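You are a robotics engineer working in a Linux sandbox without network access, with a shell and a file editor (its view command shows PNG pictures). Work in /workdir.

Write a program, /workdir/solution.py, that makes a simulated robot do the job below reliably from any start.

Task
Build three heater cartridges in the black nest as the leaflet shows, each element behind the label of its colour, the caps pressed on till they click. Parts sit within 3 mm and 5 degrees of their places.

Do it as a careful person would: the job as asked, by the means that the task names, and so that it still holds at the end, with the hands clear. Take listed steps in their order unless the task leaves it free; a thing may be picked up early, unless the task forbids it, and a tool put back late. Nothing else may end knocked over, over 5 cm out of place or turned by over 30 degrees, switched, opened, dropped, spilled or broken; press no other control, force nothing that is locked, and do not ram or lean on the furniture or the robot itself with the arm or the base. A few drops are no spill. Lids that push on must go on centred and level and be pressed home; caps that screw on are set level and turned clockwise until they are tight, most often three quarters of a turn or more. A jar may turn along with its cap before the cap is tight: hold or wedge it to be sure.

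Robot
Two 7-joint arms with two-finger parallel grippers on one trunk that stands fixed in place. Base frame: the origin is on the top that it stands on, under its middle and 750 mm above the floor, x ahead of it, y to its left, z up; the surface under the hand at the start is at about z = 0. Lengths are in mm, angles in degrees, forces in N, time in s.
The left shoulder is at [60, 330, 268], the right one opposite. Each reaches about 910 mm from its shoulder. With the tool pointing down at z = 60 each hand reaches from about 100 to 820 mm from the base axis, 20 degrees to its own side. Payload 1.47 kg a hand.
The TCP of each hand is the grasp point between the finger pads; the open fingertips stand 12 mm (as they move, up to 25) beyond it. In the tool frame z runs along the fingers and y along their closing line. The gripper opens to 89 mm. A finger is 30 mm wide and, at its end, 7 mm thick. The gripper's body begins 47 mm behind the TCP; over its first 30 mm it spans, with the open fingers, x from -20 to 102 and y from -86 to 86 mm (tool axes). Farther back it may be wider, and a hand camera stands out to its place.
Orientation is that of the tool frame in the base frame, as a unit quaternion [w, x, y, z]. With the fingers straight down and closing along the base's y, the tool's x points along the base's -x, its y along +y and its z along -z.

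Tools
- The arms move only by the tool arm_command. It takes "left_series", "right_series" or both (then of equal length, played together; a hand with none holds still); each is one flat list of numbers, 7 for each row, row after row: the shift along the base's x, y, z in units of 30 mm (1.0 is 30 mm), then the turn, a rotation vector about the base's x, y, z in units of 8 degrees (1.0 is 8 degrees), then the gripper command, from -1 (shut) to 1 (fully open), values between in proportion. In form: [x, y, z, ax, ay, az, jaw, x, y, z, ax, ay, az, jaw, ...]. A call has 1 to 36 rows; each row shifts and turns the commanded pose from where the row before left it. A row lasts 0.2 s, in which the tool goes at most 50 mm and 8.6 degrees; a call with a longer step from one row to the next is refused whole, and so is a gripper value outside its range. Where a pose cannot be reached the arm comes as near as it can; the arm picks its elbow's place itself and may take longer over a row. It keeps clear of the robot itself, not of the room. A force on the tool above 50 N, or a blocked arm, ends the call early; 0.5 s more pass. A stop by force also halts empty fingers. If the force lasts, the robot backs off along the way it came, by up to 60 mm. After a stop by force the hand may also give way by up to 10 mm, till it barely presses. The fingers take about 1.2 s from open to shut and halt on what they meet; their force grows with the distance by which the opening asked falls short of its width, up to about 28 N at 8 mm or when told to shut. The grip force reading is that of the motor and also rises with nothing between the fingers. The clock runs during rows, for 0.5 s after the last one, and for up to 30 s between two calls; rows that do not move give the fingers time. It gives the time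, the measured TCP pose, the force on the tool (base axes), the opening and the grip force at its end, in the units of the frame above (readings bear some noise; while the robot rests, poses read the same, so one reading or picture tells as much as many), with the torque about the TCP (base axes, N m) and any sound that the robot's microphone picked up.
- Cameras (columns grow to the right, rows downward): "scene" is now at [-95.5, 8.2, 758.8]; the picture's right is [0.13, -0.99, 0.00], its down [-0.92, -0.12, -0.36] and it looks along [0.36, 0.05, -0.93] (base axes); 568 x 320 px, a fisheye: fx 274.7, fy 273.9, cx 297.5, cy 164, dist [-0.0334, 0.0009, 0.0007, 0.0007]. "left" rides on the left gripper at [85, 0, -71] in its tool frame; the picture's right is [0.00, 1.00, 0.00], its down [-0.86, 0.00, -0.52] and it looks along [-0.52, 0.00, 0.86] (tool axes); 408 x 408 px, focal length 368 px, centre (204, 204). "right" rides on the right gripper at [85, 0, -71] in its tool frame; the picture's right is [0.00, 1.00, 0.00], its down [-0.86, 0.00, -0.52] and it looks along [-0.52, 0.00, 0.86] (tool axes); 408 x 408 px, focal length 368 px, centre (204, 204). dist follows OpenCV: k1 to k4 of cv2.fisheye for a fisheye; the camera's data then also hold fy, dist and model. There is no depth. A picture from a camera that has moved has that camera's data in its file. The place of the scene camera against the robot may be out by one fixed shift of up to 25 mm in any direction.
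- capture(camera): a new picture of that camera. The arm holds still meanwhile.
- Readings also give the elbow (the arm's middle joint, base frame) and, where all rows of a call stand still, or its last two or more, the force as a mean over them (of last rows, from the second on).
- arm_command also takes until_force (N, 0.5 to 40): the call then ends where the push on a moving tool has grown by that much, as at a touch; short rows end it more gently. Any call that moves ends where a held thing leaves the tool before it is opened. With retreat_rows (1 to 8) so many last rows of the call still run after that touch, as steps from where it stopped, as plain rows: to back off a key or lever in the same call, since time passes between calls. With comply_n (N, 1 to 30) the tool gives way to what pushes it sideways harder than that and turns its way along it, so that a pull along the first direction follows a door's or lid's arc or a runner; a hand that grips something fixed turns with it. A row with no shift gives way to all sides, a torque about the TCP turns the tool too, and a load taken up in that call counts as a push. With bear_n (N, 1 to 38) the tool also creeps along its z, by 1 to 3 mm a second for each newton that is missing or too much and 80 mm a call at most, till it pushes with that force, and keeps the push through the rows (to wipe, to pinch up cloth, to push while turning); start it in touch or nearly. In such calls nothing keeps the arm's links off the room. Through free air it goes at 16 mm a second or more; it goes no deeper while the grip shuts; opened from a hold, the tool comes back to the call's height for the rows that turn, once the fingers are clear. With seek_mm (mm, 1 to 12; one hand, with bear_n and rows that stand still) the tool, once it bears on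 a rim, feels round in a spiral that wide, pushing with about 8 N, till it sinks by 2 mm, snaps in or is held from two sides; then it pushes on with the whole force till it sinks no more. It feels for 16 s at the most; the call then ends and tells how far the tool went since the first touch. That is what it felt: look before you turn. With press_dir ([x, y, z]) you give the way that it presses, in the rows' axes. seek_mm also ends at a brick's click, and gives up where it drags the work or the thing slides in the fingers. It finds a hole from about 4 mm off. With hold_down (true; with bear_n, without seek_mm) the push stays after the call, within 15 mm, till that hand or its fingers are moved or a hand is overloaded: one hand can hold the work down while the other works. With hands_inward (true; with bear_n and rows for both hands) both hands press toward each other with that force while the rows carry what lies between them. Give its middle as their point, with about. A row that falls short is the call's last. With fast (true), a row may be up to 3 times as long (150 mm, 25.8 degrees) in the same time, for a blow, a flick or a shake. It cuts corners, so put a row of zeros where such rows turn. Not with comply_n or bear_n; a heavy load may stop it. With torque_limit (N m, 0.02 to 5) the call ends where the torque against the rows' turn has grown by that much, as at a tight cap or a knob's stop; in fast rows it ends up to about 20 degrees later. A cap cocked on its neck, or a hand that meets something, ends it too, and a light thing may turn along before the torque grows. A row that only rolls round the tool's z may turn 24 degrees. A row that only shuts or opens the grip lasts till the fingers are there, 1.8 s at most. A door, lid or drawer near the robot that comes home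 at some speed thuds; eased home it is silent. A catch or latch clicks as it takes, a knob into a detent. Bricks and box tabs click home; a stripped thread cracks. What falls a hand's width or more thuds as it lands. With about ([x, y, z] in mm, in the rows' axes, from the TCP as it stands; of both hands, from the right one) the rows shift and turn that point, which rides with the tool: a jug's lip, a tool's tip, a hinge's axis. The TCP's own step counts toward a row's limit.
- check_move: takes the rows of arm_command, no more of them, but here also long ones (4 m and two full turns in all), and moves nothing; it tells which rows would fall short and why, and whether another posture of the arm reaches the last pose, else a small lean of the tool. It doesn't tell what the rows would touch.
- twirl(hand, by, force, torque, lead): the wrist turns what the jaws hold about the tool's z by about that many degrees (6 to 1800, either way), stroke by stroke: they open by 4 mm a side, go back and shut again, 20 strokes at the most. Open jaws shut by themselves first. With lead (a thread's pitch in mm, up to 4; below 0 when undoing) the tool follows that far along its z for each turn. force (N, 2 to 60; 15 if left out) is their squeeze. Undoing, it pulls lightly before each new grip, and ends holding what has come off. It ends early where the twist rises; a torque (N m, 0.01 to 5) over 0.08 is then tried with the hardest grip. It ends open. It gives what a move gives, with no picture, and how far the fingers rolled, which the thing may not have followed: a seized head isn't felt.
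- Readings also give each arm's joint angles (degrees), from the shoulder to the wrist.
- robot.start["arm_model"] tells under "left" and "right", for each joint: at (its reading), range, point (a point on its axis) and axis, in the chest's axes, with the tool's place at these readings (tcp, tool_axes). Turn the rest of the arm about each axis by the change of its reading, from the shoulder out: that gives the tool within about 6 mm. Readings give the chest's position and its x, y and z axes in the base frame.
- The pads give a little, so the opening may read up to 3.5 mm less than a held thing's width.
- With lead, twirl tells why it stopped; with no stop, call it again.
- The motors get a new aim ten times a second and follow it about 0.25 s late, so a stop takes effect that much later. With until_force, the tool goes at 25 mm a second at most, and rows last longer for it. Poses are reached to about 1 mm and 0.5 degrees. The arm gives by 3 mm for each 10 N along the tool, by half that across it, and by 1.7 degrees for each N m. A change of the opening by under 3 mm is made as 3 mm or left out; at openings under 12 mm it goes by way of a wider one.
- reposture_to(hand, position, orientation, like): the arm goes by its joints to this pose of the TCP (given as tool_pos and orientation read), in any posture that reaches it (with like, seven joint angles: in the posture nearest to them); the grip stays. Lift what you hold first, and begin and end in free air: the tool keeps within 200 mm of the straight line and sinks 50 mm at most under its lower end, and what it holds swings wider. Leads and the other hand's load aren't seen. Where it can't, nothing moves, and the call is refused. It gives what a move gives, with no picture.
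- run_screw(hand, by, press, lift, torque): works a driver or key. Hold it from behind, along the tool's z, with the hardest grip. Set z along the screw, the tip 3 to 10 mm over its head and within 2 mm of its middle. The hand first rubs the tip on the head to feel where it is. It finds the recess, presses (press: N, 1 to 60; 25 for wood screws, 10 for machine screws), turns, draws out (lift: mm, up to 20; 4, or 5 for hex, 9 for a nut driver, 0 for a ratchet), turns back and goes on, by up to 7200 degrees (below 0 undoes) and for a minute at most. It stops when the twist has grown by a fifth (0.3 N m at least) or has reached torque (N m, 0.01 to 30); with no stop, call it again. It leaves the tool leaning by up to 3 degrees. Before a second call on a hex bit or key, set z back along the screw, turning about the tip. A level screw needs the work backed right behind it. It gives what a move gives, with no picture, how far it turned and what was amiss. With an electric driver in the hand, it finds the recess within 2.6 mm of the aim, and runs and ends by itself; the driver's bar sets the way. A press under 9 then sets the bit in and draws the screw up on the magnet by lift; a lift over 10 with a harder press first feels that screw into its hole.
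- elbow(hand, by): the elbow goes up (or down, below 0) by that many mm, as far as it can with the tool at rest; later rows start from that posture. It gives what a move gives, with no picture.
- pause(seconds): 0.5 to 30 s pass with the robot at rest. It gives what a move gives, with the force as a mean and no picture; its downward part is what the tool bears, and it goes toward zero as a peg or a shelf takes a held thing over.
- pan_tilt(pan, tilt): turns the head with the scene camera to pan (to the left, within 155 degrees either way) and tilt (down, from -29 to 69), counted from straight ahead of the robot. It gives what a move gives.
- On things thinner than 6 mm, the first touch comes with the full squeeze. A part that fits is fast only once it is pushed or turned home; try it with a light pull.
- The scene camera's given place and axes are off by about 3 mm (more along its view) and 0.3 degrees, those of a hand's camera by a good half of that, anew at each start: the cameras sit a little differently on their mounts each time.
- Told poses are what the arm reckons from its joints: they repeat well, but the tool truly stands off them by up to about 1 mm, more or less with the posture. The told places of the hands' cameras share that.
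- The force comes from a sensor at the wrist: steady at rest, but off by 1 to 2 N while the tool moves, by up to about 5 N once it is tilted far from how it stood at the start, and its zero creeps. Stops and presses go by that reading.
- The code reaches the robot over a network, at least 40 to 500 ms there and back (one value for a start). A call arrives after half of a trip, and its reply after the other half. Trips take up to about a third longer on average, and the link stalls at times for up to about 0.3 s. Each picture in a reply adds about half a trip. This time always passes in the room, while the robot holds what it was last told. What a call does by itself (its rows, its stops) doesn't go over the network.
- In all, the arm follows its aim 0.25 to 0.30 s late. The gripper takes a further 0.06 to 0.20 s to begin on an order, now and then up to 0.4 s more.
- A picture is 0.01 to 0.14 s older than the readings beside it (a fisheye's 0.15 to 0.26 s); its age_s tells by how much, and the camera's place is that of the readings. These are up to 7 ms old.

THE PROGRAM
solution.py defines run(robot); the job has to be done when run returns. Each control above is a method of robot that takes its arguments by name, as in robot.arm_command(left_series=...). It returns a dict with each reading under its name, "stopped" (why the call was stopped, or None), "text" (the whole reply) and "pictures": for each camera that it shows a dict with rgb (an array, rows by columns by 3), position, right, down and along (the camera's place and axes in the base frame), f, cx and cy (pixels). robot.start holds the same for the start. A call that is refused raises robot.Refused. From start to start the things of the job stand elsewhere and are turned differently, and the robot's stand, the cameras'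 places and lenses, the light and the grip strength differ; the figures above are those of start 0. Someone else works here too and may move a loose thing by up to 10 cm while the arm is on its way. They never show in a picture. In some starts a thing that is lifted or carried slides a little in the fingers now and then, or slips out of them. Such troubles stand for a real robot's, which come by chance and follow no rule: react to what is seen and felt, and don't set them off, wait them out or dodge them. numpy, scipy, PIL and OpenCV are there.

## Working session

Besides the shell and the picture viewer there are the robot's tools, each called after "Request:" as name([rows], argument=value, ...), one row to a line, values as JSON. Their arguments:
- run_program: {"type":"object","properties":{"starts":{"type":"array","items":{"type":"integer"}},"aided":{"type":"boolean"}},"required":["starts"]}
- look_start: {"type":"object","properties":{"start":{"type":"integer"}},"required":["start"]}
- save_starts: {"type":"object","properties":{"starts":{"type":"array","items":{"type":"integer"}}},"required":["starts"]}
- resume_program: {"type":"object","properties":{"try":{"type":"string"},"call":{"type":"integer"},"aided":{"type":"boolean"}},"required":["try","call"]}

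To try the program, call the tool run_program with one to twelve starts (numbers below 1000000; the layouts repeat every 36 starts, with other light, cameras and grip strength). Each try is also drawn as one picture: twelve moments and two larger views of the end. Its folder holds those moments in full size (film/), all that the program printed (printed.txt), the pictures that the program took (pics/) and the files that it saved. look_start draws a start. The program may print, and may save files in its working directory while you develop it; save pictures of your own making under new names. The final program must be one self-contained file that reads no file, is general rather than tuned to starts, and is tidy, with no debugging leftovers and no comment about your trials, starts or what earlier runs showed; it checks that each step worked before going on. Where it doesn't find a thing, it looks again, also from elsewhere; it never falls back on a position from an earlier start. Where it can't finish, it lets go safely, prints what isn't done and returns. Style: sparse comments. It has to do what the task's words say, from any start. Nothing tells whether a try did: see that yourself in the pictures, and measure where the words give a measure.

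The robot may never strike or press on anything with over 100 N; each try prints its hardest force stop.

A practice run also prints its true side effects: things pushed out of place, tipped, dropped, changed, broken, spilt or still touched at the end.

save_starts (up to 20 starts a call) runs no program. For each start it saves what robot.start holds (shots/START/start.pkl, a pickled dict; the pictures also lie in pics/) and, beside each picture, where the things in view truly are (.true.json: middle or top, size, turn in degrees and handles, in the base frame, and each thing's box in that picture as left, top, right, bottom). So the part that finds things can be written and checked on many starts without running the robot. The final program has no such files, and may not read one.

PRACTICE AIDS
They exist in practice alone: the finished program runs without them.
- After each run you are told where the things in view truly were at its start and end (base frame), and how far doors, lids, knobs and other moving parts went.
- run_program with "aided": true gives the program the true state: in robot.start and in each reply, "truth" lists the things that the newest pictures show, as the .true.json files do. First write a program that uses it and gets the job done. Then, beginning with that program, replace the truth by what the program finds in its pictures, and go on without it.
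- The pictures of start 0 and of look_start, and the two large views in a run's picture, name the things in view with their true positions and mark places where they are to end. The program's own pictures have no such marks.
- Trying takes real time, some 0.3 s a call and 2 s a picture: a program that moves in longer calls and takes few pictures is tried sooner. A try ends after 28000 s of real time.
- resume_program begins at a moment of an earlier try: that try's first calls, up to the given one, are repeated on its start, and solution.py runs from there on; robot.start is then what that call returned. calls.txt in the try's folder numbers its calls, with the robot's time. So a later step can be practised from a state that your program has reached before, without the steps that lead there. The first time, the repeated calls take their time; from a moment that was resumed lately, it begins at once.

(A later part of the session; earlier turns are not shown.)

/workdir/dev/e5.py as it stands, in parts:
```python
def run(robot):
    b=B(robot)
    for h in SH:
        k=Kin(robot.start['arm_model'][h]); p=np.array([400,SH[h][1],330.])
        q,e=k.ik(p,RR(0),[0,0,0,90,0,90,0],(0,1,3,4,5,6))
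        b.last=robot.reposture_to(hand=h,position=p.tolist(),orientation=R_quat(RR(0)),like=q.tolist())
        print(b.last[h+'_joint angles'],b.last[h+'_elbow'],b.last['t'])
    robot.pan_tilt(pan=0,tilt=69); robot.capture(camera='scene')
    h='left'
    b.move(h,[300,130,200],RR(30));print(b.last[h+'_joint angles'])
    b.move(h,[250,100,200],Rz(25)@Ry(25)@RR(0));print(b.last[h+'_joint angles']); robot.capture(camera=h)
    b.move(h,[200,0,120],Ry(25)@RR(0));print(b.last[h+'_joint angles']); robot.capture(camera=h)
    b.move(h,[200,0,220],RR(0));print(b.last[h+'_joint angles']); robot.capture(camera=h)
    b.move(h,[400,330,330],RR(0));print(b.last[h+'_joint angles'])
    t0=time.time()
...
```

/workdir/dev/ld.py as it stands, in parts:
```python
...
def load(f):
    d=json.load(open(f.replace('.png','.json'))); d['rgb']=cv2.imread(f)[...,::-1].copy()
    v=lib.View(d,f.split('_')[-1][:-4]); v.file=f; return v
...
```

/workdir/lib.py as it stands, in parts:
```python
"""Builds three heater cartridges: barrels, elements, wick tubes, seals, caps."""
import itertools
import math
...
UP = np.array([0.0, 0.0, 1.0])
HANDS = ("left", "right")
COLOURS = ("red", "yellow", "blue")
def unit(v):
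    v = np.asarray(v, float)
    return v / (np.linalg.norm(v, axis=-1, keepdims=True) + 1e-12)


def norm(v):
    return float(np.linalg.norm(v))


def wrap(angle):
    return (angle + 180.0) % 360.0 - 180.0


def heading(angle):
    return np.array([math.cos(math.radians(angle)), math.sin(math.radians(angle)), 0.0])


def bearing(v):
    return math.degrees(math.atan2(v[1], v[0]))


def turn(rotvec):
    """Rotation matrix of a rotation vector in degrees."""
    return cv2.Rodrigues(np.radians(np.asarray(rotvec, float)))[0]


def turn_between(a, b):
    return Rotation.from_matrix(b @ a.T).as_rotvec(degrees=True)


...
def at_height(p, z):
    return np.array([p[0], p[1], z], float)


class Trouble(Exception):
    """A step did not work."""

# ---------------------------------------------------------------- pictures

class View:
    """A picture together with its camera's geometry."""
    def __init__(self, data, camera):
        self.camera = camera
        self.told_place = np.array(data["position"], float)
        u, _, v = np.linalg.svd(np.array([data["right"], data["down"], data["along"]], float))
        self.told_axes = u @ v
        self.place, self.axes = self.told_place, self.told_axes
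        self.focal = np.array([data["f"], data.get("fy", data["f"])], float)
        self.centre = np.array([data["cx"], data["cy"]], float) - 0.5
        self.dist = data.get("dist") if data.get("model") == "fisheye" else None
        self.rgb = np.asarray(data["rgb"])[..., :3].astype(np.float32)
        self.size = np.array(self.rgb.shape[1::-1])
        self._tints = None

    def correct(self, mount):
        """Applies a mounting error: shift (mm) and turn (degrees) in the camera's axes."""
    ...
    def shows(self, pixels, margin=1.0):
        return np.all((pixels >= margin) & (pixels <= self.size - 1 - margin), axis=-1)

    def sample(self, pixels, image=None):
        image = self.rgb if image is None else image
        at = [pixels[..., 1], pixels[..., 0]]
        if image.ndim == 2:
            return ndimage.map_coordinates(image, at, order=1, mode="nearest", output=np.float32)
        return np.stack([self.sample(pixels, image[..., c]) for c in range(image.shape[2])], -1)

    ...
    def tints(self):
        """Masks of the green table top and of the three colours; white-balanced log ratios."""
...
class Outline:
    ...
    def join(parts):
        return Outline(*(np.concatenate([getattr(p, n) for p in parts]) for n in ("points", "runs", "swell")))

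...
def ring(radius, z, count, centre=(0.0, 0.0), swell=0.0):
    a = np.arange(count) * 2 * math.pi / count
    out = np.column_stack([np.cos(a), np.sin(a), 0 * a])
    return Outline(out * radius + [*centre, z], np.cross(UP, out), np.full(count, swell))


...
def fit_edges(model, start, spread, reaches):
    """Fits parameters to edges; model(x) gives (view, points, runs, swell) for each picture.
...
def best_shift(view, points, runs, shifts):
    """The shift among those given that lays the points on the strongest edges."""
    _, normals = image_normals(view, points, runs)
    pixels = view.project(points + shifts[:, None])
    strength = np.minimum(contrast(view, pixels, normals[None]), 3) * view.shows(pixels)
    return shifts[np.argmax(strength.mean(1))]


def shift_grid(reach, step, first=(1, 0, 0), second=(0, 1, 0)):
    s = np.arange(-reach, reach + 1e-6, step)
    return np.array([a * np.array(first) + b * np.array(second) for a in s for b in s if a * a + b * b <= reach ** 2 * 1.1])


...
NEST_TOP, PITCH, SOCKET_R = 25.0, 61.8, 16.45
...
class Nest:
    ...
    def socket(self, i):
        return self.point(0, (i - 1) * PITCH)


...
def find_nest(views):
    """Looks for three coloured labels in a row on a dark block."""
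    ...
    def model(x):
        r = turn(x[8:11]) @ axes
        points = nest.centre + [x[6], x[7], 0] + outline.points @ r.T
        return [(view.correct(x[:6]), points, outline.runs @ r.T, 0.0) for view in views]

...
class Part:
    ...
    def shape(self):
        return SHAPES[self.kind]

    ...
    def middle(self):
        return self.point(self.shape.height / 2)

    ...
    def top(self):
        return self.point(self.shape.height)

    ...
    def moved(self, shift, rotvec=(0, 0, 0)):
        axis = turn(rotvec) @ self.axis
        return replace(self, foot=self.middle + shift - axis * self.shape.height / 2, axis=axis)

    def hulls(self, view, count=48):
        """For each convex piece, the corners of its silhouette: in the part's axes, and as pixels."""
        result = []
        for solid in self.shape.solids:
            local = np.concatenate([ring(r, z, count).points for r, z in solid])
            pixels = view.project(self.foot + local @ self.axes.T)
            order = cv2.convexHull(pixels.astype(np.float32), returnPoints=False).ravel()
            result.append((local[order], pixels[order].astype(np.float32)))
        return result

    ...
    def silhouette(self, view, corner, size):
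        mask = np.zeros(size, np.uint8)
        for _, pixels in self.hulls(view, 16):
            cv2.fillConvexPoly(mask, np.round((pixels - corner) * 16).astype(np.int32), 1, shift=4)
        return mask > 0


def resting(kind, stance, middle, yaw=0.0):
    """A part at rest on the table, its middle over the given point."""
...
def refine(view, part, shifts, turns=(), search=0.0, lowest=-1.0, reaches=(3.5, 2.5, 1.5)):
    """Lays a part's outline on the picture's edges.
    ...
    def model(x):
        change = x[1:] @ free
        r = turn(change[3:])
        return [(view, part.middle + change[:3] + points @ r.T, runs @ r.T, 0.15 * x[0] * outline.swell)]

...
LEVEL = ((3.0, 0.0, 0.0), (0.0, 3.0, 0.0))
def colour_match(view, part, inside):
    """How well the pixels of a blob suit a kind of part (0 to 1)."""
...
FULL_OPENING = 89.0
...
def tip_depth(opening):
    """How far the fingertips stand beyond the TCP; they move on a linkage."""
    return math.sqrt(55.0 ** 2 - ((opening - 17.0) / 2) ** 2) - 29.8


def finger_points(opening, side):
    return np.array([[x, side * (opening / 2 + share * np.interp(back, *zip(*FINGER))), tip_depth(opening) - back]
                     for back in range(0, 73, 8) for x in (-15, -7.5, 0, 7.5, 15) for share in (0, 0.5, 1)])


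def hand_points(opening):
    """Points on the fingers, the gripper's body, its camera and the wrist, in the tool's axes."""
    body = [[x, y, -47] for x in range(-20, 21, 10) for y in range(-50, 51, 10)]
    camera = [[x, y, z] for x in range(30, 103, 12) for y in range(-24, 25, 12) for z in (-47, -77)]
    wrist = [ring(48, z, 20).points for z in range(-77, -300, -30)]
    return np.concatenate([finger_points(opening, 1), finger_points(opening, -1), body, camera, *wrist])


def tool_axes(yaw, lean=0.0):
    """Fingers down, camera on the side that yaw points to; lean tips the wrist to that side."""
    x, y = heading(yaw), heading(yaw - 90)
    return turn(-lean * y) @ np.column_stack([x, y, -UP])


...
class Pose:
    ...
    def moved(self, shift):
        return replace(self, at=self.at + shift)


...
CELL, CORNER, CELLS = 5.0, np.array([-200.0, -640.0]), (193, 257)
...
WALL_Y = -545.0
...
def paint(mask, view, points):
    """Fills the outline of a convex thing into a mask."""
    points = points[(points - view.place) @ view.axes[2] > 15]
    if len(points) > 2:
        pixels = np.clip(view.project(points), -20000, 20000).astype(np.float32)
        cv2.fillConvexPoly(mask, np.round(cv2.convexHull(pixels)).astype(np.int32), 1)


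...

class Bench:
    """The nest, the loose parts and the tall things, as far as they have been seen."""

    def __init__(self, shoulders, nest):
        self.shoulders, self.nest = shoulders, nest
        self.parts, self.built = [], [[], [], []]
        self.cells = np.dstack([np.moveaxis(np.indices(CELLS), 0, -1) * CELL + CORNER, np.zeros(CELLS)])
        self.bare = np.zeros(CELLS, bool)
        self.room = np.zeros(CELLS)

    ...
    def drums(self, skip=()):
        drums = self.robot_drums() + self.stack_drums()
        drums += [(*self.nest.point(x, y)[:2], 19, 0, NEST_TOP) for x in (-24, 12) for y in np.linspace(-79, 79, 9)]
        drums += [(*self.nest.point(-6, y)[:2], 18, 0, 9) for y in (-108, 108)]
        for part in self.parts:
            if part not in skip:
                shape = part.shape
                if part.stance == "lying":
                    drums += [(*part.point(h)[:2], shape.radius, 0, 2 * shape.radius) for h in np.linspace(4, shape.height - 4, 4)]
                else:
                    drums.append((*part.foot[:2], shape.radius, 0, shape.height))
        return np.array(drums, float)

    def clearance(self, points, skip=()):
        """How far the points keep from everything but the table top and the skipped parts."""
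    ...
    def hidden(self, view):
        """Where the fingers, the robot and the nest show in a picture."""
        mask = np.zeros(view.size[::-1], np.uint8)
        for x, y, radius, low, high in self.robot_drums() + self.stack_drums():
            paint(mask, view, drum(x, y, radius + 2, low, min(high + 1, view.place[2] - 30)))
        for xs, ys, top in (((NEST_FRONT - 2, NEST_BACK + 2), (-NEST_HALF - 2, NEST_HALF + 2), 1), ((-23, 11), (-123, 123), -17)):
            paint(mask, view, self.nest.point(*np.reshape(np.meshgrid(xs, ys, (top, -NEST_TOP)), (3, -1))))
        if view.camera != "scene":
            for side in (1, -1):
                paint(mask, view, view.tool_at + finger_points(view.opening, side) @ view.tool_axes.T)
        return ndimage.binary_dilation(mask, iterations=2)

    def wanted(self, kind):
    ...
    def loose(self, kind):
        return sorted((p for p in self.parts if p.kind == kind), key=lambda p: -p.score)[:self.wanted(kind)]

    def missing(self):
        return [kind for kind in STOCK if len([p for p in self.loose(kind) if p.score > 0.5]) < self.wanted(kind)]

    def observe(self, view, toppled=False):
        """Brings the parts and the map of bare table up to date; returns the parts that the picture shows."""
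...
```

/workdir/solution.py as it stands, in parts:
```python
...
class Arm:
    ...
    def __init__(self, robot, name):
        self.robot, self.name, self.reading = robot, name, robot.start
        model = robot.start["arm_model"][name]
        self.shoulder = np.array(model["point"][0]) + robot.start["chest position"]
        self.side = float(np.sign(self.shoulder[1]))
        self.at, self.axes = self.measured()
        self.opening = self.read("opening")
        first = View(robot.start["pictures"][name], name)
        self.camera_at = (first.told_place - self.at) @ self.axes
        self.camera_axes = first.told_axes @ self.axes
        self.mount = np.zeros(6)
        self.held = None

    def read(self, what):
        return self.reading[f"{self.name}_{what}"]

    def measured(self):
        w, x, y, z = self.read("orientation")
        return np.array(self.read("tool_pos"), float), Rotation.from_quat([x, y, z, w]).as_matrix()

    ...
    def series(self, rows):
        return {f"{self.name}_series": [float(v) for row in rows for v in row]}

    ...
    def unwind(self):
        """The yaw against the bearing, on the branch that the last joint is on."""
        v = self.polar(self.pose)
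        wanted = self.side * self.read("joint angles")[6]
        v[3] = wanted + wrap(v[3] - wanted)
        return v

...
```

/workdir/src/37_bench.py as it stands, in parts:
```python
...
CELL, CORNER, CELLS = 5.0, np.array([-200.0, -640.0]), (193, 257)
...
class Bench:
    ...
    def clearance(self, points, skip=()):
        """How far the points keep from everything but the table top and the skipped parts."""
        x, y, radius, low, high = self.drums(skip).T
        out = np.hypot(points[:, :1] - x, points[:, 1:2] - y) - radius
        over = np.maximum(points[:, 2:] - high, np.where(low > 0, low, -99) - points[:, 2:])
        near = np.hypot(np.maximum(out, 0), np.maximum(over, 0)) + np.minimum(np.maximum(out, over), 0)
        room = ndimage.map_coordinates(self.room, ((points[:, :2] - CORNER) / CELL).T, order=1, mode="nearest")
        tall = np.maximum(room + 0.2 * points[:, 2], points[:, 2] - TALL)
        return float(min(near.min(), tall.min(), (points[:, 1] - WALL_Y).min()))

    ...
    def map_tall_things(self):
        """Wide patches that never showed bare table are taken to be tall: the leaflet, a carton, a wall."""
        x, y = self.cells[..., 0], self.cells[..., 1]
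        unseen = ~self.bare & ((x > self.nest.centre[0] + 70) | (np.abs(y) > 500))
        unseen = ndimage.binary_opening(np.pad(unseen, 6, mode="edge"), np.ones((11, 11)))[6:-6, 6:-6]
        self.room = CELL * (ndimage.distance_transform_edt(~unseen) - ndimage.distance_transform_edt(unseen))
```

View /workdir/v/a.png

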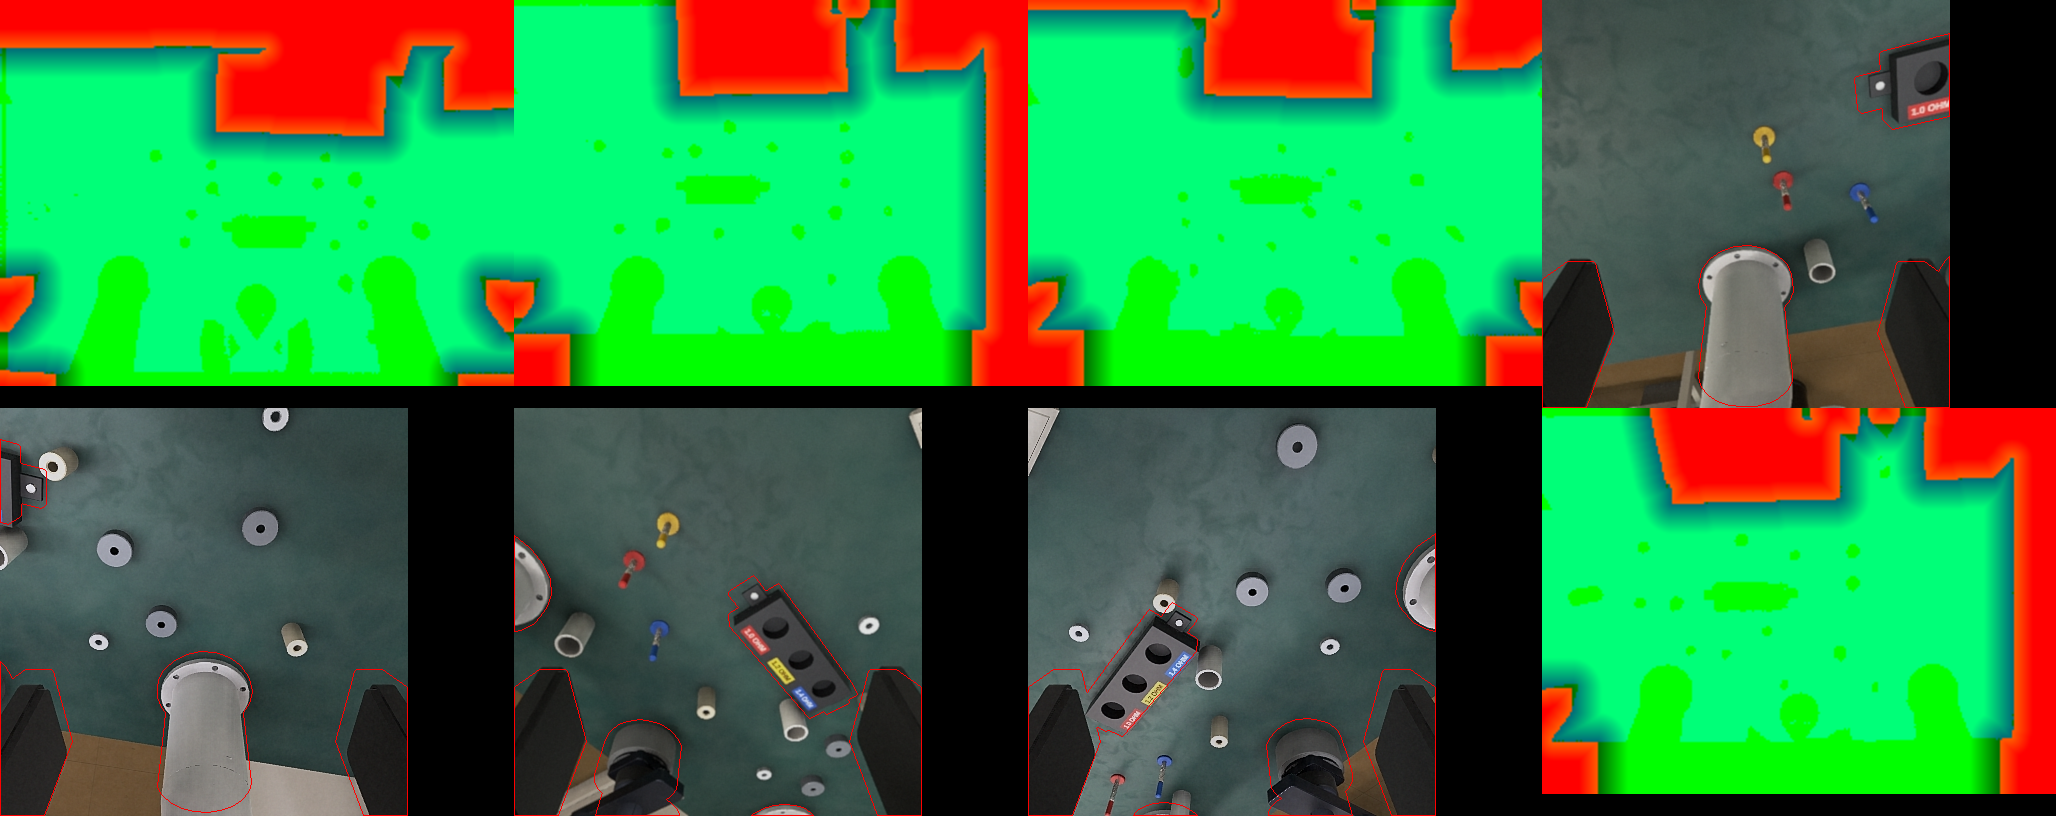

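```bash
cd /workdir && cp src/40_arm.py dev/old_arm.py && python3 - <<'E'
s=open('src/10_view.py').read()
s=s.replace('''        self._tints = None

    def correct''','''        self.covered = None
        self._tints = None

    def without(self, mask):
        """The same view with the masked pixels taken as out of sight."""
        other = copy.copy(self)
        other.covered = mask.astype(np.float32)
        return other

    def correct''')
s=s.replace('''        return np.all((pixels >= margin) & (pixels <= self.size - 1 - margin), axis=-1)
''','''        inside = np.all((pixels >= margin) & (pixels <= self.size - 1 - margin), axis=-1)
        return inside if self.covered is None else inside & (self.sample(pixels, self.covered) < 0.01)
''')
open('src/10_view.py','w').write(s)
s=open('src/00_head.py').read()
s=s.replace("import itertools","import copy\nimport itertools")
open('src/00_head.py','w').write(s)
s=open('src/30_parts.py').read()
s=s.replace('''    def hulls(self''','''    def from_tool(self, at, axes):
        return replace(self, foot=at + axes @ self.foot, axis=axes @ self.axis)

    def in_tool(self, at, axes):
        return replace(self, foot=(self.foot - at) @ axes, axis=self.axis @ axes)

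    def surface(self):
        local = np.concatenate([ring(r, z, 16).points for solid in self.shape.solids for r, z in solid])
        return self.foot + local @ self.axes.T

    def hulls(self''')
open('src/30_parts.py','w').write(s)
s=open('src/37_bench.py').read()
s=s.replace('''    def __init__(self, shoulders, nest):
        self.shoulders, self.nest = shoulders, nest''','''    def __init__(self, shoulders):
        self.shoulders, self.nest = shoulders, None''')
s=s.replace('''        drums += [(*self.nest.point(x, y)[:2], 19, 0, NEST_TOP) for x in (-24, 12) for y in np.linspace(-79, 79, 9)]
        drums += [(*self.nest.point(-6, y)[:2], 18, 0, 9) for y in (-108, 108)]
''','''        if self.nest is not None:
            drums += [(*self.nest.point(x, y)[:2], 19, 0, NEST_TOP) for x in (-24, 12) for y in np.linspace(-79, 79, 9)]
            drums += [(*self.nest.point(-6, y)[:2], 18, 0, 9) for y in (-108, 108)]
''')
s=s.replace("self.room = np.zeros(CELLS)","self.room = 380.0 - self.cells[..., 0]")
s=s.replace("if p.score > 0.5])","if p.score > 0.45])")
s=s.replace('''        if view.camera != "scene":
            for side in (1, -1):
                paint(mask, view, view.tool_at + finger_points(view.opening, side) @ view.tool_axes.T)
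        return ndimage.binary_dilation(mask, iterations=2)
''','''        return ndimage.binary_dilation(mask, iterations=2) | behind_hand(view)
''')
s=s.replace('''class Bench:''','''def behind_hand(view):
    """Where the fingers and what they hold show in a picture."""
    mask = np.zeros(view.size[::-1], np.uint8)
    if view.camera != "scene":
        for side in (1, -1):
            paint(mask, view, view.tool_at + finger_points(view.opening, side) @ view.tool_axes.T)
        if view.held is not None:
            mask |= view.held.from_tool(view.tool_at, view.tool_axes).silhouette(view, 0, mask.shape)
    return ndimage.binary_dilation(mask, iterations=5)


class Bench:''')
open('src/37_bench.py','w').write(s)
E
cat > src/40_arm.py <<'E'
# ---------------------------------------------------------------- arms

ROW_MM, ROW_DEG = 20.0, 6.0
ELBOW_RADIUS = 75.0


class Chain:
    """One arm's kinematics."""

    def __init__(self, model, chest):
        self.zero, self.limits = np.array(model["at"], float), np.array(model["range"], float)
        self.points, self.spins = np.array(model["point"]) + chest, unit(model["axis"])
        self.tcp, self.axes = np.array(model["tcp"]) + chest, np.array(model["tool_axes"]).T
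        self.shoulder = self.points[0]
        self.side = float(np.sign(self.shoulder[1]))

    def forward(self, joints):
        """The TCP, the tool's axes, and a point and a direction for each joint."""
        r, t, points, spins = np.eye(3), np.zeros(3), [], []
        for point, spin, angle in zip(self.points, self.spins, joints - self.zero):
            points.append(r @ point + t)
            spins.append(r @ spin)
            m = turn(spin * angle)
            t, r = t + r @ (point - m @ point), r @ m
        return r @ self.tcp + t, r @ self.axes, np.array(points), np.array(spins)

    def posture(self, pose):
        """Joint angles for a pose with the elbow over the line to the hand, or None."""
        way = bearing(pose.at - self.shoulder)
        joints = np.array([-self.side * way, -10, 0, 140, 0, 50, self.side * wrap(pose.yaw - way)], float)
        ease, axes = np.array([1, 1, 0.1, 1, 0.4, 1, 1]), pose.axes
        for _ in range(25):
            at, now, points, spins = self.forward(joints)
            miss = np.concatenate([pose.at - at, 200 * cv2.Rodrigues(axes @ now.T)[0].ravel()])
            if norm(miss) < 1.0:
                inside = np.all((joints > self.limits[:, 0] + 4) & (joints < self.limits[:, 1] - 4))
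                return joints if inside and points[3, 1] > WALL_Y + ELBOW_RADIUS else None
            slopes = np.vstack([np.cross(spins, at - points).T, 200 * spins.T]) * ease
            step = ease * (slopes.T @ np.linalg.solve(slopes @ slopes.T + 25 * np.eye(6), miss))
            joints += np.degrees(step * min(1, 0.4 / np.abs(step).max()))
        return None


class Arm:
    """One hand: its commanded pose, its camera and what it holds."""

    def __init__(self, robot, name):
        self.robot, self.name, self.reading = robot, name, robot.start
        self.chain = Chain(robot.start["arm_model"][name], np.array(robot.start["chest position"]))
        self.at, self.axes = self.measured()
        self.asked = self.opening
        first = View(robot.start["pictures"][name], name)
        self.camera_at = (first.told_place - self.at) @ self.axes
        self.camera_axes = first.told_axes @ self.axes
        self.mount = np.zeros(6)
        self.held = None
        self.parked = False

    def read(self, what):
        return self.reading[f"{self.name}_{what}"]

    @property
    def opening(self):
        return self.read("opening")

    @property
    def joints(self):
        return np.array(self.read("joint angles"), float)

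    def measured(self):
        w, x, y, z = self.read("orientation")
        return np.array(self.read("tool_pos"), float), Rotation.from_quat([x, y, z, w]).as_matrix()

    @property
    def pose(self):
        yaw = bearing(self.axes[:, 1]) + 90
        return Pose(self.at.copy(), yaw, math.degrees(math.atan2(-self.axes[:, 2] @ heading(yaw), -self.axes[2, 2])))

    def around(self, radius, way, z, yaw=0.0, lean=0.0):
        """A pose given from the shoulder; yaw counts from the way to it."""
        return Pose(at_height(self.chain.shoulder + radius * heading(way), z), way + yaw, lean)

    def outline(self):
        points = hand_points(max(self.opening, self.asked))
        return points if self.held is None else np.concatenate([points, self.held.surface()])

    def rows(self, path, step=ROW_MM):
        rows, at, axes = [], self.at, self.axes
        jaw = 2 * np.clip(self.asked / FULL_OPENING, 0, 1) - 1
        for pose in path:
            shift, rotvec = pose.at - at, turn_between(axes, pose.axes)
            n = max(1, math.ceil(max(norm(shift) / step, norm(rotvec) / ROW_DEG)))
            rows += [[*(shift / n / 30), *(rotvec / n / 8), jaw]] * n
            at, axes = pose.at, pose.axes
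        return rows

    def series(self, rows):
        return {f"{self.name}_series": [float(v) for row in rows for v in row]}

    def take(self, reading):
        """Takes in a reading; returns whether the hand is where it was sent."""
        self.reading, self.parked = reading, False
        at, axes = self.measured()
        arrived = not reading["stopped"] and norm(at - self.at) < 4 and norm(turn_between(axes, self.axes)) < 2
        log(self.name, "at", at, "err", at - self.at, "F", self.read("force"), "w", self.opening, "t", reading["t"], extra(reading))
        if not arrived:
            self.at, self.axes = at, axes
        return arrived

    def send(self, rows, **options):
        for i in range(0, len(rows), 36):
            reading = self.robot.arm_command(**self.series(rows[i:i + 36]), **options)
            for row in rows[i:i + 36]:
                self.at = self.at + 30 * np.array(row[:3])
                self.axes = turn(8 * np.array(row[3:6])) @ self.axes
            if not self.take(reading):
                return False
        return True

    def follow(self, *path, step=ROW_MM, rest=0, **options):
        return self.send(self.rows(list(path) + [path[-1]] * rest, step), **options)

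    def can_follow(self, *path):
        text = self.robot.check_move(**self.series(self.rows(path, 40.0)))["text"]
        log("check", text[:300]) if "fall short" in text else 0
        return "fall short" not in text

    def grip(self, opening):
        self.asked = opening
        self.send([[0.0] * 6 + self.rows([self.pose])[0][6:]])

    def swing(self, pose, joints):
        x, y, z, w = Rotation.from_matrix(pose.axes).as_quat()
        try:
            reading = self.robot.reposture_to(hand=self.name, position=pose.at.tolist(),
                                              orientation=[w, x, y, z], like=joints.tolist())
        except self.robot.Refused as refusal:
            log("refused", pose, joints, str(refusal)[:300])
            return False
        self.at, self.axes = pose.at.copy(), pose.axes
        log("swing", np.round(joints), np.round(reading[self.name + "_joint angles"] - joints))
        return self.take(reading)

    def look(self):
        data = self.robot.capture(camera=self.name)["pictures"][self.name]
        view = View(data, self.name).correct(self.mount)
        view.tool_axes = view.told_axes.T @ self.camera_axes
        view.tool_at = view.told_place - view.tool_axes @ self.camera_at
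        view.opening, view.held = self.opening, self.held
        keep(view)
        return view


E
cat > src/50_job.py <<'E'
# ---------------------------------------------------------------- the job

STEPS = (("barrel",), COLOURS, ("wick",), ("seal",), ("cap",))
GRIP_DEPTH = {"barrel": 22.0, "wick": 12.0, "seal": 6.8, "cap": 12.0, **dict.fromkeys(COLOURS, 14.0)}
SOCKET_FLOOR = 6.0
HOVER, CARRY = 125.0, 100.0
PARK = {"left": 25.0, "right": -8.0}


@dataclass
class Grasp:
    arm: Arm
    part: Part
    yaw: float
    lean: float
    cost: float = 0.0

    @property
    def opening(self):
        return self.part.shape.grip_width + 18.0

    @property
    def pose(self):
        """The hand round the part, its fingertips clear of the table."""
        width, part = self.part.shape.grip_width, self.part
        sin, cos = math.sin(math.radians(self.lean)), math.cos(math.radians(self.lean))
        wanted = part.top[2] - GRIP_DEPTH[part.kind]
        aside = math.copysign(min(10.0, abs(self.lean)), self.lean) if wanted < 6 else 0.0
        tips = at_height(part.middle - aside * heading(self.yaw), max(wanted, 1.2 + 15 * abs(sin)))
        return Pose(tips + tip_depth(width) * (sin * heading(self.yaw) + cos * UP), self.yaw, self.lean)

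    def hover(self, back):
        pose = self.pose
        return pose.moved(-pose.axes[:, 2] * max(HOVER - pose.at[2], 55) - back * heading(self.yaw))


class Job:
    def __init__(self, robot):
        self.robot = robot
        self.arms = [Arm(robot, name) for name in HANDS]
        self.bench = Bench([arm.chain.shoulder for arm in self.arms])
        self.nests = {}

    # ------------------------------------------------------------ getting about

    def room_at(self, points, pose, skip=()):
        return self.bench.clearance(pose.at + points @ pose.axes.T, skip)

    def is_free(self, arm, start, goal):
        """Whether the hand keeps clear on the way that the joints take."""
        points, gaps = arm.outline()[::2], []
        for joints in np.linspace(start, goal, 3 + int(np.abs(goal - start).max() / 5)):
            at, axes, _, _ = arm.chain.forward(joints)
            placed = at + points @ axes.T
            gaps.append(min(self.bench.clearance(placed), placed[:, 2].min() - 10))
        return min(gaps) >= min(14.0, gaps[0] - 2, gaps[-1] - 2)

    def travel(self, arm, goal):
        """Brings a hand to a pose in free air, by a higher way if need be."""
        for other in self.arms:
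            if other is not arm and not other.parked and goal is not None:
                self.park(other)
        return self.swing_to(arm, goal)

    def swing_to(self, arm, goal):
        def raised(pose, radius, z):
            d = pose.at - arm.chain.shoulder
            return arm.around(max(norm(d[:2]), radius) if z < 300 else radius, np.clip(bearing(d), -100, 100),
                              max(pose.at[2], z), np.clip(wrap(pose.yaw - bearing(d)), -165, 165))

        routes = [[goal]]
        for radius, z in ((250, 200), (300, 340)):
            first, last = raised(arm.pose, radius, z), raised(goal, radius, z)
            routes += [[last, goal], [first, goal], [first, last, goal]]
        for route in routes:
            postures = [arm.chain.posture(pose) for pose in route]
            if any(joints is None for joints in postures):
                continue
            if all(self.is_free(arm, a, b) for a, b in zip([arm.joints] + postures, postures)):
                return all(arm.swing(pose, joints) for pose, joints in zip(route, postures))
        log("no route", arm.pose, goal)
        return False

    def park(self, arm):
        yaw = np.clip(arm.chain.side * arm.joints[6], -90, 90)
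        if not self.swing_to(arm, arm.around(290, PARK[arm.name], 330, yaw)):
            raise Trouble(f"the {arm.name} hand cannot get out of the way")
        arm.parked = True

    # ------------------------------------------------------------ looking round

    def survey(self):
        views = []
        for arm in self.arms:
            arm.asked = FULL_OPENING
            arm.follow(replace(arm.pose, at=at_height(arm.at, max(arm.at[2], 340))))
        for arm in self.arms:
            sense = math.copysign(1, arm.chain.side * arm.joints[6])
            for yaw in (135, 67.5, 0, -67.5, -135):
                if self.swing_to(arm, arm.around(290, -14 * arm.chain.side, 330, sense * yaw)):
                    views.append(arm.look())
        self.bench.nest = find_nest(views + [View(self.robot.start["pictures"]["scene"], "scene")])
        if self.bench.nest is None:
            raise Trouble("the nest was not found")
        for view in views:
            self.bench.observe(view)
        self.arms[0].parked = True
        for arm in self.arms[::-1]:
            views += self.calibrate(arm)
        self.bench.parts = []
        self.bench.nest = self.nests["left"]
        for view in views:
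            self.bench.observe(view.correct(self.arms[HANDS.index(view.camera)].mount))
        log("parts", [(p.kind, p.foot[:2].round().tolist(), round(p.score, 2)) for p in self.bench.parts], self.bench.missing())

    def calibrate(self, arm):
        nest, views = self.bench.nest, []
        way = bearing(nest.centre - arm.chain.shoulder)
        sense = math.copysign(1, arm.chain.side * arm.joints[6])
        for z, yaw in ((250, 120), (135, 120), (135, 0), (135, -120)):
            if self.travel(arm, Pose(at_height(nest.centre, z), way + sense * yaw)):
                views.append(arm.look())
        arm.mount, self.nests[arm.name], share = calibrate(views, nest)
        log("calibrated", arm.name, arm.mount, self.nests[arm.name], share, len(views))
        return views

    # ------------------------------------------------------------ picking up

    def grasps(self, part):
        """The ways to take a part, best first."""
        found = []
        for arm in self.arms:
            offset = part.middle - arm.chain.shoulder
            if arm.chain.side * part.middle[1] < -120:
                continue
            for turned in range(-165, 166, 15):
                for lean in range(0, 40, 3):
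                    grasp = Grasp(arm, part, bearing(offset) + turned, lean)
                    if norm(offset[:2]) + 272 * math.sin(math.radians(lean)) * math.cos(math.radians(turned)) < 195:
                        continue
                    if arm.chain.posture(grasp.pose) is None:
                        continue
                    points = hand_points(grasp.opening)
                    room = min(self.room_at(points, pose, [part]) for pose in (grasp.pose, grasp.hover(0)))
                    low = (grasp.pose.at + points[points[:, 2] < -40] @ grasp.pose.axes.T)[:, 2].min()
                    if room > 1.5 and low > 5:
                        grasp.cost = (300 / (min(room, 25) + 2) + lean + 20 * (lean > 0) + norm(offset[:2]) / 25
                                      + abs(turned) / 30 + abs(turned - arm.chain.side * arm.joints[6]) / 45)
                        found.append(grasp)
                    if room > 10 or low < 5:
                        break
        return sorted(found, key=lambda g: g.cost)

    def confirm(self, view, part):
        """The part as a close picture shows it, or None if it is not there."""
        seen = refine(view.without(behind_hand(view)), part, LEVEL, search=7.0)
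        inside = np.nonzero(seen.silhouette(view, 0, view.size[::-1]))
        log("confirm", part.kind, part.foot, seen.foot, round(seen.score, 2), len(inside[0]))
        if len(inside[0]) < 200 or seen.score < 0.45 or np.mean(view.tints["table"][inside]) > 0.25:
            return None
        return seen if colour_match(view, seen, inside) > 0.5 else None

    def pick(self, grasp):
        arm, part = grasp.arm, grasp.part
        points = hand_points(grasp.opening)
        for back in (45, 20, 0):
            hover = grasp.hover(back)
            if arm.chain.posture(hover) is not None and self.room_at(points, hover) > 12:
                break
        log("pick", part.kind, part.foot, arm.name, grasp.yaw, grasp.lean, "cost", grasp.cost, "back", back)
        if not self.travel(arm, hover):
            return False
        view = arm.look()
        seen = self.confirm(view, part)
        if seen is None:
            self.bench.observe(view)
            return False
        part.foot, part.axis = seen.foot, seen.axis
        arm.asked = grasp.opening
        if not arm.can_follow(grasp.hover(0), grasp.pose):
            return False
        arm.follow(grasp.hover(0), rest=3)
        if not arm.follow(grasp.pose, until_force=4.0):
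            arm.follow(grasp.hover(0))
            return False
        arm.grip(part.shape.grip_width - 8)
        if abs(arm.opening - part.shape.grip_width + 1) > 3.5:
            arm.grip(grasp.opening)
            arm.follow(grasp.hover(0))
            return False
        view = arm.look()
        arm.held = part.in_tool(view.tool_at, view.tool_axes)
        arm.held.foot[1] = 0.0
        self.shown = self.in_hand(view, arm.held)
        log("held", arm.held.foot, arm.held.axis, "shown", self.shown.foot, self.shown.axis, self.shown.score)
        arm.held.foot[1] = self.shown.foot[1]
        self.bench.parts.remove(part)
        lift = -arm.axes[:, 2] * (CARRY / -arm.axes[2, 2])
        return arm.follow(arm.pose.moved(0.1 * lift), arm.pose.moved(lift))

    def in_hand(self, view, guess):
        x, y, z = view.tool_axes.T
        seen = refine(view, guess.from_tool(view.tool_at, view.tool_axes), [3 * x, 3 * y, z], [2 * y], search=2.0)
        return seen.in_tool(view.tool_at, view.tool_axes)

    # ------------------------------------------------------------ putting down

    def carrying(self, arm, foot, yaw):
        """The pose at which the held part stands upright on a point."""
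        x, _, z = arm.held.axis
        pose = Pose(np.zeros(3), yaw, -math.degrees(math.atan2(x, -z)))
        return pose.moved(foot - pose.axes @ arm.held.foot)

    def let_go(self, arm, wider=12.0):
        width = arm.held.shape.grip_width
        arm.grip(width + wider)
        arm.held = None
        arm.follow(arm.pose.moved(-arm.axes[:, 2] * max(HOVER - arm.at[2], 35)))

    def set_aside(self, arm):
        """Stands the held part on a free place where it can be taken from straight above."""
        points, best = np.concatenate([hand_points(arm.held.shape.grip_width + 18), arm.held.surface()]), None
        for radius, way, turned in itertools.product((240, 270, 300, 340), range(-80, 41, 8), (0, -40, 40)):
            spot = arm.around(radius, arm.chain.side * way, 0, turned)
            pose = self.carrying(arm, spot.at, spot.yaw)
            cost = 600 / (np.clip(self.room_at(points, pose), 0.1, 35)) + norm(pose.at - arm.at) / 30 + abs(turned) / 20
            if (best is None or cost < best[0]) and arm.chain.posture(pose) is not None:
                best = cost, spot, pose
        _, spot, pose = best
        log("aside", spot, best[0])
        if not self.travel(arm, pose.moved(CARRY * UP)):
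            raise Trouble("no way to a free place")
        arm.follow(pose.moved(-2 * UP), until_force=3.0)
        part = resting(arm.held.kind, "upright", spot.at)
        part.score = 0.9
        self.let_go(arm)
        self.bench.parts.append(part)

    def find_socket(self, view, nest, i):
        rim = ring(SOCKET_R, 0.0, 60)
        points = nest.socket(i) + rim.points
        start = best_shift(view, points, rim.runs, shift_grid(3.0, 0.5))
        x, share = fit_edges(lambda v: [(view, points + [v[0], v[1], 0], rim.runs, 0.15 * v[2])],
                             [*start[:2], 0], [9, 9, 3], (2.5, 1.5))
        return nest.socket(i) + [x[0], x[1], 0], share

    def fit(self, arm, i):
        kind, nest = arm.held.kind, self.nests[arm.name]
        centre = nest.socket(i)
        way = bearing(centre - arm.chain.shoulder)
        options = []
        for turned in range(-150, 151, 15):
            view_pose = self.carrying(arm, at_height(centre - 30 * heading(way + turned), CARRY), way + turned)
            low = self.carrying(arm, at_height(centre, SOCKET_FLOOR + 20), way + turned)
            room = self.room_at(hand_points(50)[hand_points(50)[:, 2] < -40], low)
            if arm.chain.posture(view_pose) is not None:
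                options.append((300 / np.clip(room, 0.1, 30) + abs(turned - arm.chain.side * arm.joints[6]) / 45, way + turned, view_pose))
        _, yaw, view_pose = min(options, key=lambda o: o[0])
        if not self.travel(arm, view_pose):
            raise Trouble("no way to the nest")
        view = arm.look()
        now = self.in_hand(view, self.shown)
        log("in hand", now.foot - self.shown.foot, now.axis - self.shown.axis, now.score, "w", arm.opening)
        clear = view.without(behind_hand(view))
        floor = at_height(centre, SOCKET_FLOOR)
        if kind == "barrel":
            aim, share = self.find_socket(clear, nest, i)
            log("socket", aim - centre, share)
            entry = NEST_TOP
        else:
            barrel = refine(clear, Part("barrel", floor, UP), LEVEL, search=3.0, lowest=45.0)
            log("barrel", barrel.foot - floor, barrel.score)
            aim, entry = barrel.foot, SOCKET_FLOOR + 52
            if kind not in COLOURS:
                stem = refine(clear, Part(nest.colours[i], barrel.foot + 3 * UP, UP), LEVEL, search=2.5, lowest=55.0)
                log("stem", stem.foot - barrel.foot, stem.score)
                entry = SOCKET_FLOOR + 69
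                if kind != "cap":
                    aim = (aim + stem.foot) / 2
        arm.follow(self.carrying(arm, at_height(aim, CARRY - 5), yaw), self.carrying(arm, at_height(aim, entry + 8), yaw), step=12, rest=2)
        arm.follow(self.carrying(arm, at_height(aim, 0), yaw), until_force=5.0)
        at, axes = arm.measured()
        log("STOP", kind, i, "foot", arm.held.from_tool(at, axes).foot, "tips", at[2] - tip_depth(arm.opening), "M", arm.read("moment"))
        arm.look()
        arm.follow(arm.pose.moved(1.0 * UP))
        self.let_go(arm)
        self.bench.built[i].append(kind)
        arm.look()
        if kind == "cap":
            arm.asked = 17.0
            pose = Pose(at_height(aim, 115), yaw)
            arm.follow(pose, rest=5)
            arm.follow(pose.moved(-40 * UP), until_force=3.0)
            log("TOUCH cap", arm.measured()[0][2] - tip_depth(arm.opening))
            for _ in range(3):
                arm.follow(arm.pose.moved(-12 * UP), step=2, until_force=12.0)
                log("PRESS cap", arm.measured()[0][2] - tip_depth(arm.opening), arm.read("force"))
            arm.follow(pose.moved(15 * UP))
            arm.look()

    def build(self):
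        self.survey()
        for kinds in STEPS:
            failures = 0
            while any(self.bench.wanted(kind) for kind in kinds):
                parts = [p for kind in kinds for p in self.bench.loose(kind)]
                grasps = sorted((g for p in parts for g in self.grasps(p)), key=lambda g: g.cost + 5 * g.arm.parked)
                if not grasps or failures > 3:
                    raise Trouble(f"no way to take {kinds}")
                grasp = grasps[min(failures * 2, len(grasps) - 1)]
                arm = grasp.arm
                if not self.pick(grasp):
                    failures += 1
                    continue
                if grasp.lean > 4:
                    self.set_aside(arm)
                    continue
                kind, nest = arm.held.kind, self.bench.nest
                level = STEPS.index(kinds)
                free = [i for i in range(3) if len(self.bench.built[i]) == level and (kind not in COLOURS or nest.colours[i] == kind)]
                self.fit(arm, min(free, key=lambda i: norm(nest.socket(i) - arm.chain.shoulder)))
        for arm in self.arms:
            self.park(arm)


def run(robot):
    job = Job(robot)
    try:
        job.build()
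    except Trouble as trouble:
        print("Not done:", trouble)
        log("TROUBLE", trouble)
E
cat > dev/dbg.py <<'E'


import pickle, time as _time, traceback
np.set_printoptions(suppress=True, linewidth=250, precision=2)
_LOG = []
_N = [0]
_T0 = _time.time()
def log(*a):
    with open("log.txt", "a") as f:
        f.write(" ".join(str(round(x, 2)) if isinstance(x, float) else str(x) for x in a) + "\n")
def extra(reading):
    lines = [l for l in reading["text"].split("\n") if not l.startswith(("t:", "left_", "right_", "chest", "head", "left joints", "right joints"))]
    return " | ".join(l[:150].replace("the force on the tool changed by as much as was asked; the commanded pose now lies on the row's line, as far along as the", "TOUCH") for l in lines)
def keep(view):
    _N[0] += 1
    log("PIC", _N[0], view.camera)
    h = view.held
    with open("views.pkl", "ab") as f:
        pickle.dump(dict(n=_N[0], place=view.told_place, mount=(view.place, view.axes), tool_at=view.tool_at, tool_axes=view.tool_axes, opening=view.opening,
                         held=None if h is None else (h.kind, h.foot.copy(), h.axis.copy())), f)
_run = run
def run(robot):
    try:
        _run(robot)
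    except Exception:
        log(traceback.format_exc()); print(traceback.format_exc()[-700:])
    log("real", _time.time() - _T0)
E
cat > mk.sh <<'E'
cd /workdir && cat src/*.py dev/dbg.py > solution.py && cp solution.py lib.py && python3 -c "import lib"
E
sh mk.sh; cat > /tmp/c.py <<'E'
import sys,time,pickle; sys.path.insert(0,'dev')
from ld import *
d=pickle.load(open('shots/0/start.pkl','rb'))
for h in ('left','right'):
    C=lib.Chain(d['arm_model'][h],np.array(d['chest position']))
    for r,z,lean,rel in [(340,330,0,0),(250,200,0,0),(250,125,0,90),(230,125,0,0),(215,30,0,0),(205,30,0,0),(205,70,0,0),(205,125,0,0),(195,30,0,0),(180,30,9,0),(150,30,15,0),(150,30,18,30),(100,30,30,0),(100,30,27,0),(550,30,0,160)]:
        t=time.time(); p=lib.Pose(lib.at_height(C.shoulder+r*lib.heading(-C.side*80),z),-C.side*80+rel,lean); q=C.posture(p)
        print(h,r,z,lean,rel,q if q is None else (q.round(),C.forward(q)[2][3].round()),round((time.time()-t)*1000))
E
python3 /tmp/c.py
```

```text
left 340 330 0 0 (array([ 80., -27.,   0., 126.,   0.,  81.,   0.]), array([ 45., 415., 553.])) 1
left 250 200 0 0 (array([ 80., -45.,   0., 159.,   0.,  67.,   0.]), array([ 30., 499., 512.])) 1
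left 250 125 0 90 (array([ 80., -38.,  -0., 168.,   0.,  50.,  90.]), array([ 36., 467., 531.])) 1
left 230 125 0 0 (array([ 80., -44.,   0., 171.,   0.,  53.,   0.]), array([ 31., 495., 514.])) 1
left 215 30 0 0 None 1
left 205 30 0 0 None 1
left 205 70 0 0 None 1
left 205 125 0 0 (array([ 80., -53.,   0., 175.,   0.,  58.,   0.]), array([ 25., 531., 485.])) 1
left 195 30 0 0 None 1
left 180 30 9 0 None 1
left 150 30 15 0 None 1
left 150 30 18 30 None 1
left 100 30 30 0 (array([ 80., -21.,  -0., 176.,   0.,  55.,   0.]), array([ 50., 385., 560.])) 1
left 100 30 27 0 None 1
left 550 30 0 160 (array([ 80.,  31.,   0., 109.,   0.,  39., 160.]), array([ 94., 137., 492.])) 1
right 340 330 0 0 (array([ 80., -27.,  -0., 126.,   0.,  81.,  -0.]), array([  45., -415.,  553.])) 1
right 250 200 0 0 None 1
right 250 125 0 90 (array([ 80., -38.,  -0., 168.,   0.,  50., -90.]), array([  36., -467.,  531.])) 1
right 230 125 0 0 None 2
right 215 30 0 0 None 1
right 205 30 0 0 None 1
right 205 70 0 0 None 1
right 205 125 0 0 None 1
right 195 30 0 0 None 1
right 180 30 9 0 None 1
right 150 30 15 0 None 1
right 150 30 18 30 None 1
right 100 30 30 0 (array([ 80., -21.,  -0., 176.,  -0.,  55.,  -0.]), array([  50., -385.,  560.])) 1
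right 100 30 27 0 None 1
right 550 30 0 160 (array([  80.,   31.,    0.,  109.,   -0.,   39., -160.]), array([  94., -137.,  492.])) 1
```

```bash
cd /workdir && python3 - <<'E'
s=open('src/40_arm.py').read()
a=s.index('    def posture'); b=s.index('class Arm:')
s=s[:a]+'''    def solve(self, pose, joints):
        ease, axes = np.array([1, 1, 0.1, 1, 0.6, 1, 1]), pose.axes
        for _ in range(25):
            at, now, points, spins = self.forward(joints)
            miss = np.concatenate([pose.at - at, 200 * cv2.Rodrigues(axes @ now.T)[0].ravel()])
            if norm(miss) < 0.5:
                return joints if np.all(np.abs(joints - self.limits.mean(1)) < np.ptp(self.limits, axis=1) / 2 - 2) else None
            slopes = np.vstack([np.cross(spins, at - points).T, 200 * spins.T]) * ease
            step = ease * (slopes.T @ np.linalg.solve(slopes @ slopes.T + 25 * np.eye(6), miss))
            joints = joints + np.degrees(step * min(1, 0.4 / np.abs(step).max()))
        return None

    def posture(self, pose):
        """Joint angles for a pose, with the elbow upright unless the wall is in its way; or None."""
        way = bearing(pose.at - self.shoulder)
        for swivel in (0, 20, 40, 60):
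            joints = self.solve(pose, np.array([-self.side * way - swivel, -10, swivel, 140, 0, 50,
                                                self.side * wrap(pose.yaw - way)]))
            if joints is None or self.forward(joints)[2][3, 1] > WALL_Y + ELBOW_RADIUS:
                return joints
        return None


'''+s[b:]
open('src/40_arm.py','w').write(s)
E
sh mk.sh; python3 /tmp/c.py | grep right
```

```text
right 340 330 0 0 (array([ 80., -27.,  -0., 126.,   0.,  81.,  -0.]), array([  45., -415.,  553.])) 1
right 250 200 0 0 (array([ 33., -59.,  39., 156.,  33.,  78., -32.]), array([-151., -426.,  454.])) 2
right 250 125 0 90 (array([ 80., -38.,  -0., 168.,   0.,  50., -90.]), array([  36., -467.,  531.])) 1
right 230 125 0 0 (array([ 45., -53.,  39., 169.,  35.,  62., -28.]), array([-114., -454.,  475.])) 2
right 215 30 0 0 None 1
right 205 30 0 0 None 1
right 205 70 0 0 None 1
right 205 125 0 0 (array([ 22., -87.,  57., 169.,  57.,  93., -49.]), array([-226., -400.,  313.])) 3
right 195 30 0 0 None 1
right 180 30 9 0 (array([ 80., -26.,  -0., 179.,   0.,  36.,  -0.]), array([  46., -411.,  554.])) 1
right 150 30 15 0 None 1
right 150 30 18 30 (array([ 88., -26.,   0., 178., -10.,  45., -15.]), array([  56., -410.,  555.])) 1
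right 100 30 30 0 (array([ 80., -21.,  -0., 176.,  -0.,  55.,  -0.]), array([  50., -385.,  560.])) 1
right 100 30 27 0 (array([ 80., -26.,  -0., 179.,  -0.,  54.,  -0.]), array([  46., -408.,  555.])) 1
right 550 30 0 160 (array([  80.,   31.,    0.,  109.,   -0.,   39., -160.]), array([  94., -137.,  492.])) 1
```

```bash
cd /workdir && python3 - <<'E'
s=open('src/40_arm.py').read()
s=s.replace("for swivel in (0, 20, 40, 60):","for swivel in range(0, 61, 12):")
s=s.replace("> WALL_Y + ELBOW_RADIUS","> self.wall + ELBOW_RADIUS")
s=s.replace("        self.side = float(np.sign(self.shoulder[1]))\n","        self.side = float(np.sign(self.shoulder[1]))\n        self.wall = WALL_Y\n")
open('src/40_arm.py','w').write(s)
s=open('src/37_bench.py').read()
s=s.replace("        self.shoulders, self.nest = shoulders, None","        self.shoulders, self.nest, self.wall = shoulders, None, WALL_Y")
s=s.replace("(points[:, 1] - WALL_Y).min()","(points[:, 1] - self.wall).min()")
s=s.replace('''        unseen = ~self.bare &''','''        self.wall = min(WALL_Y, CORNER[1] + CELL * np.argmax(self.bare.sum(0) > 20))
        unseen = ~self.bare &''')
open('src/37_bench.py','w').write(s)
s=open('src/50_job.py').read()
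s=s.replace('''        self.arms[0].parked = True
''','''        for arm in self.arms:
            arm.chain.wall = self.bench.wall
        log("wall", self.bench.wall)
''')
s=s.replace("            if other is not arm and not other.parked and goal is not None:","            if other is not arm and not other.parked:")
s=s.replace("math.cos(math.radians(turned)) < 195","math.cos(math.radians(turned)) < 210")
open('src/50_job.py','w').write(s)
E
sh mk.sh
```

```text
(no output)
```

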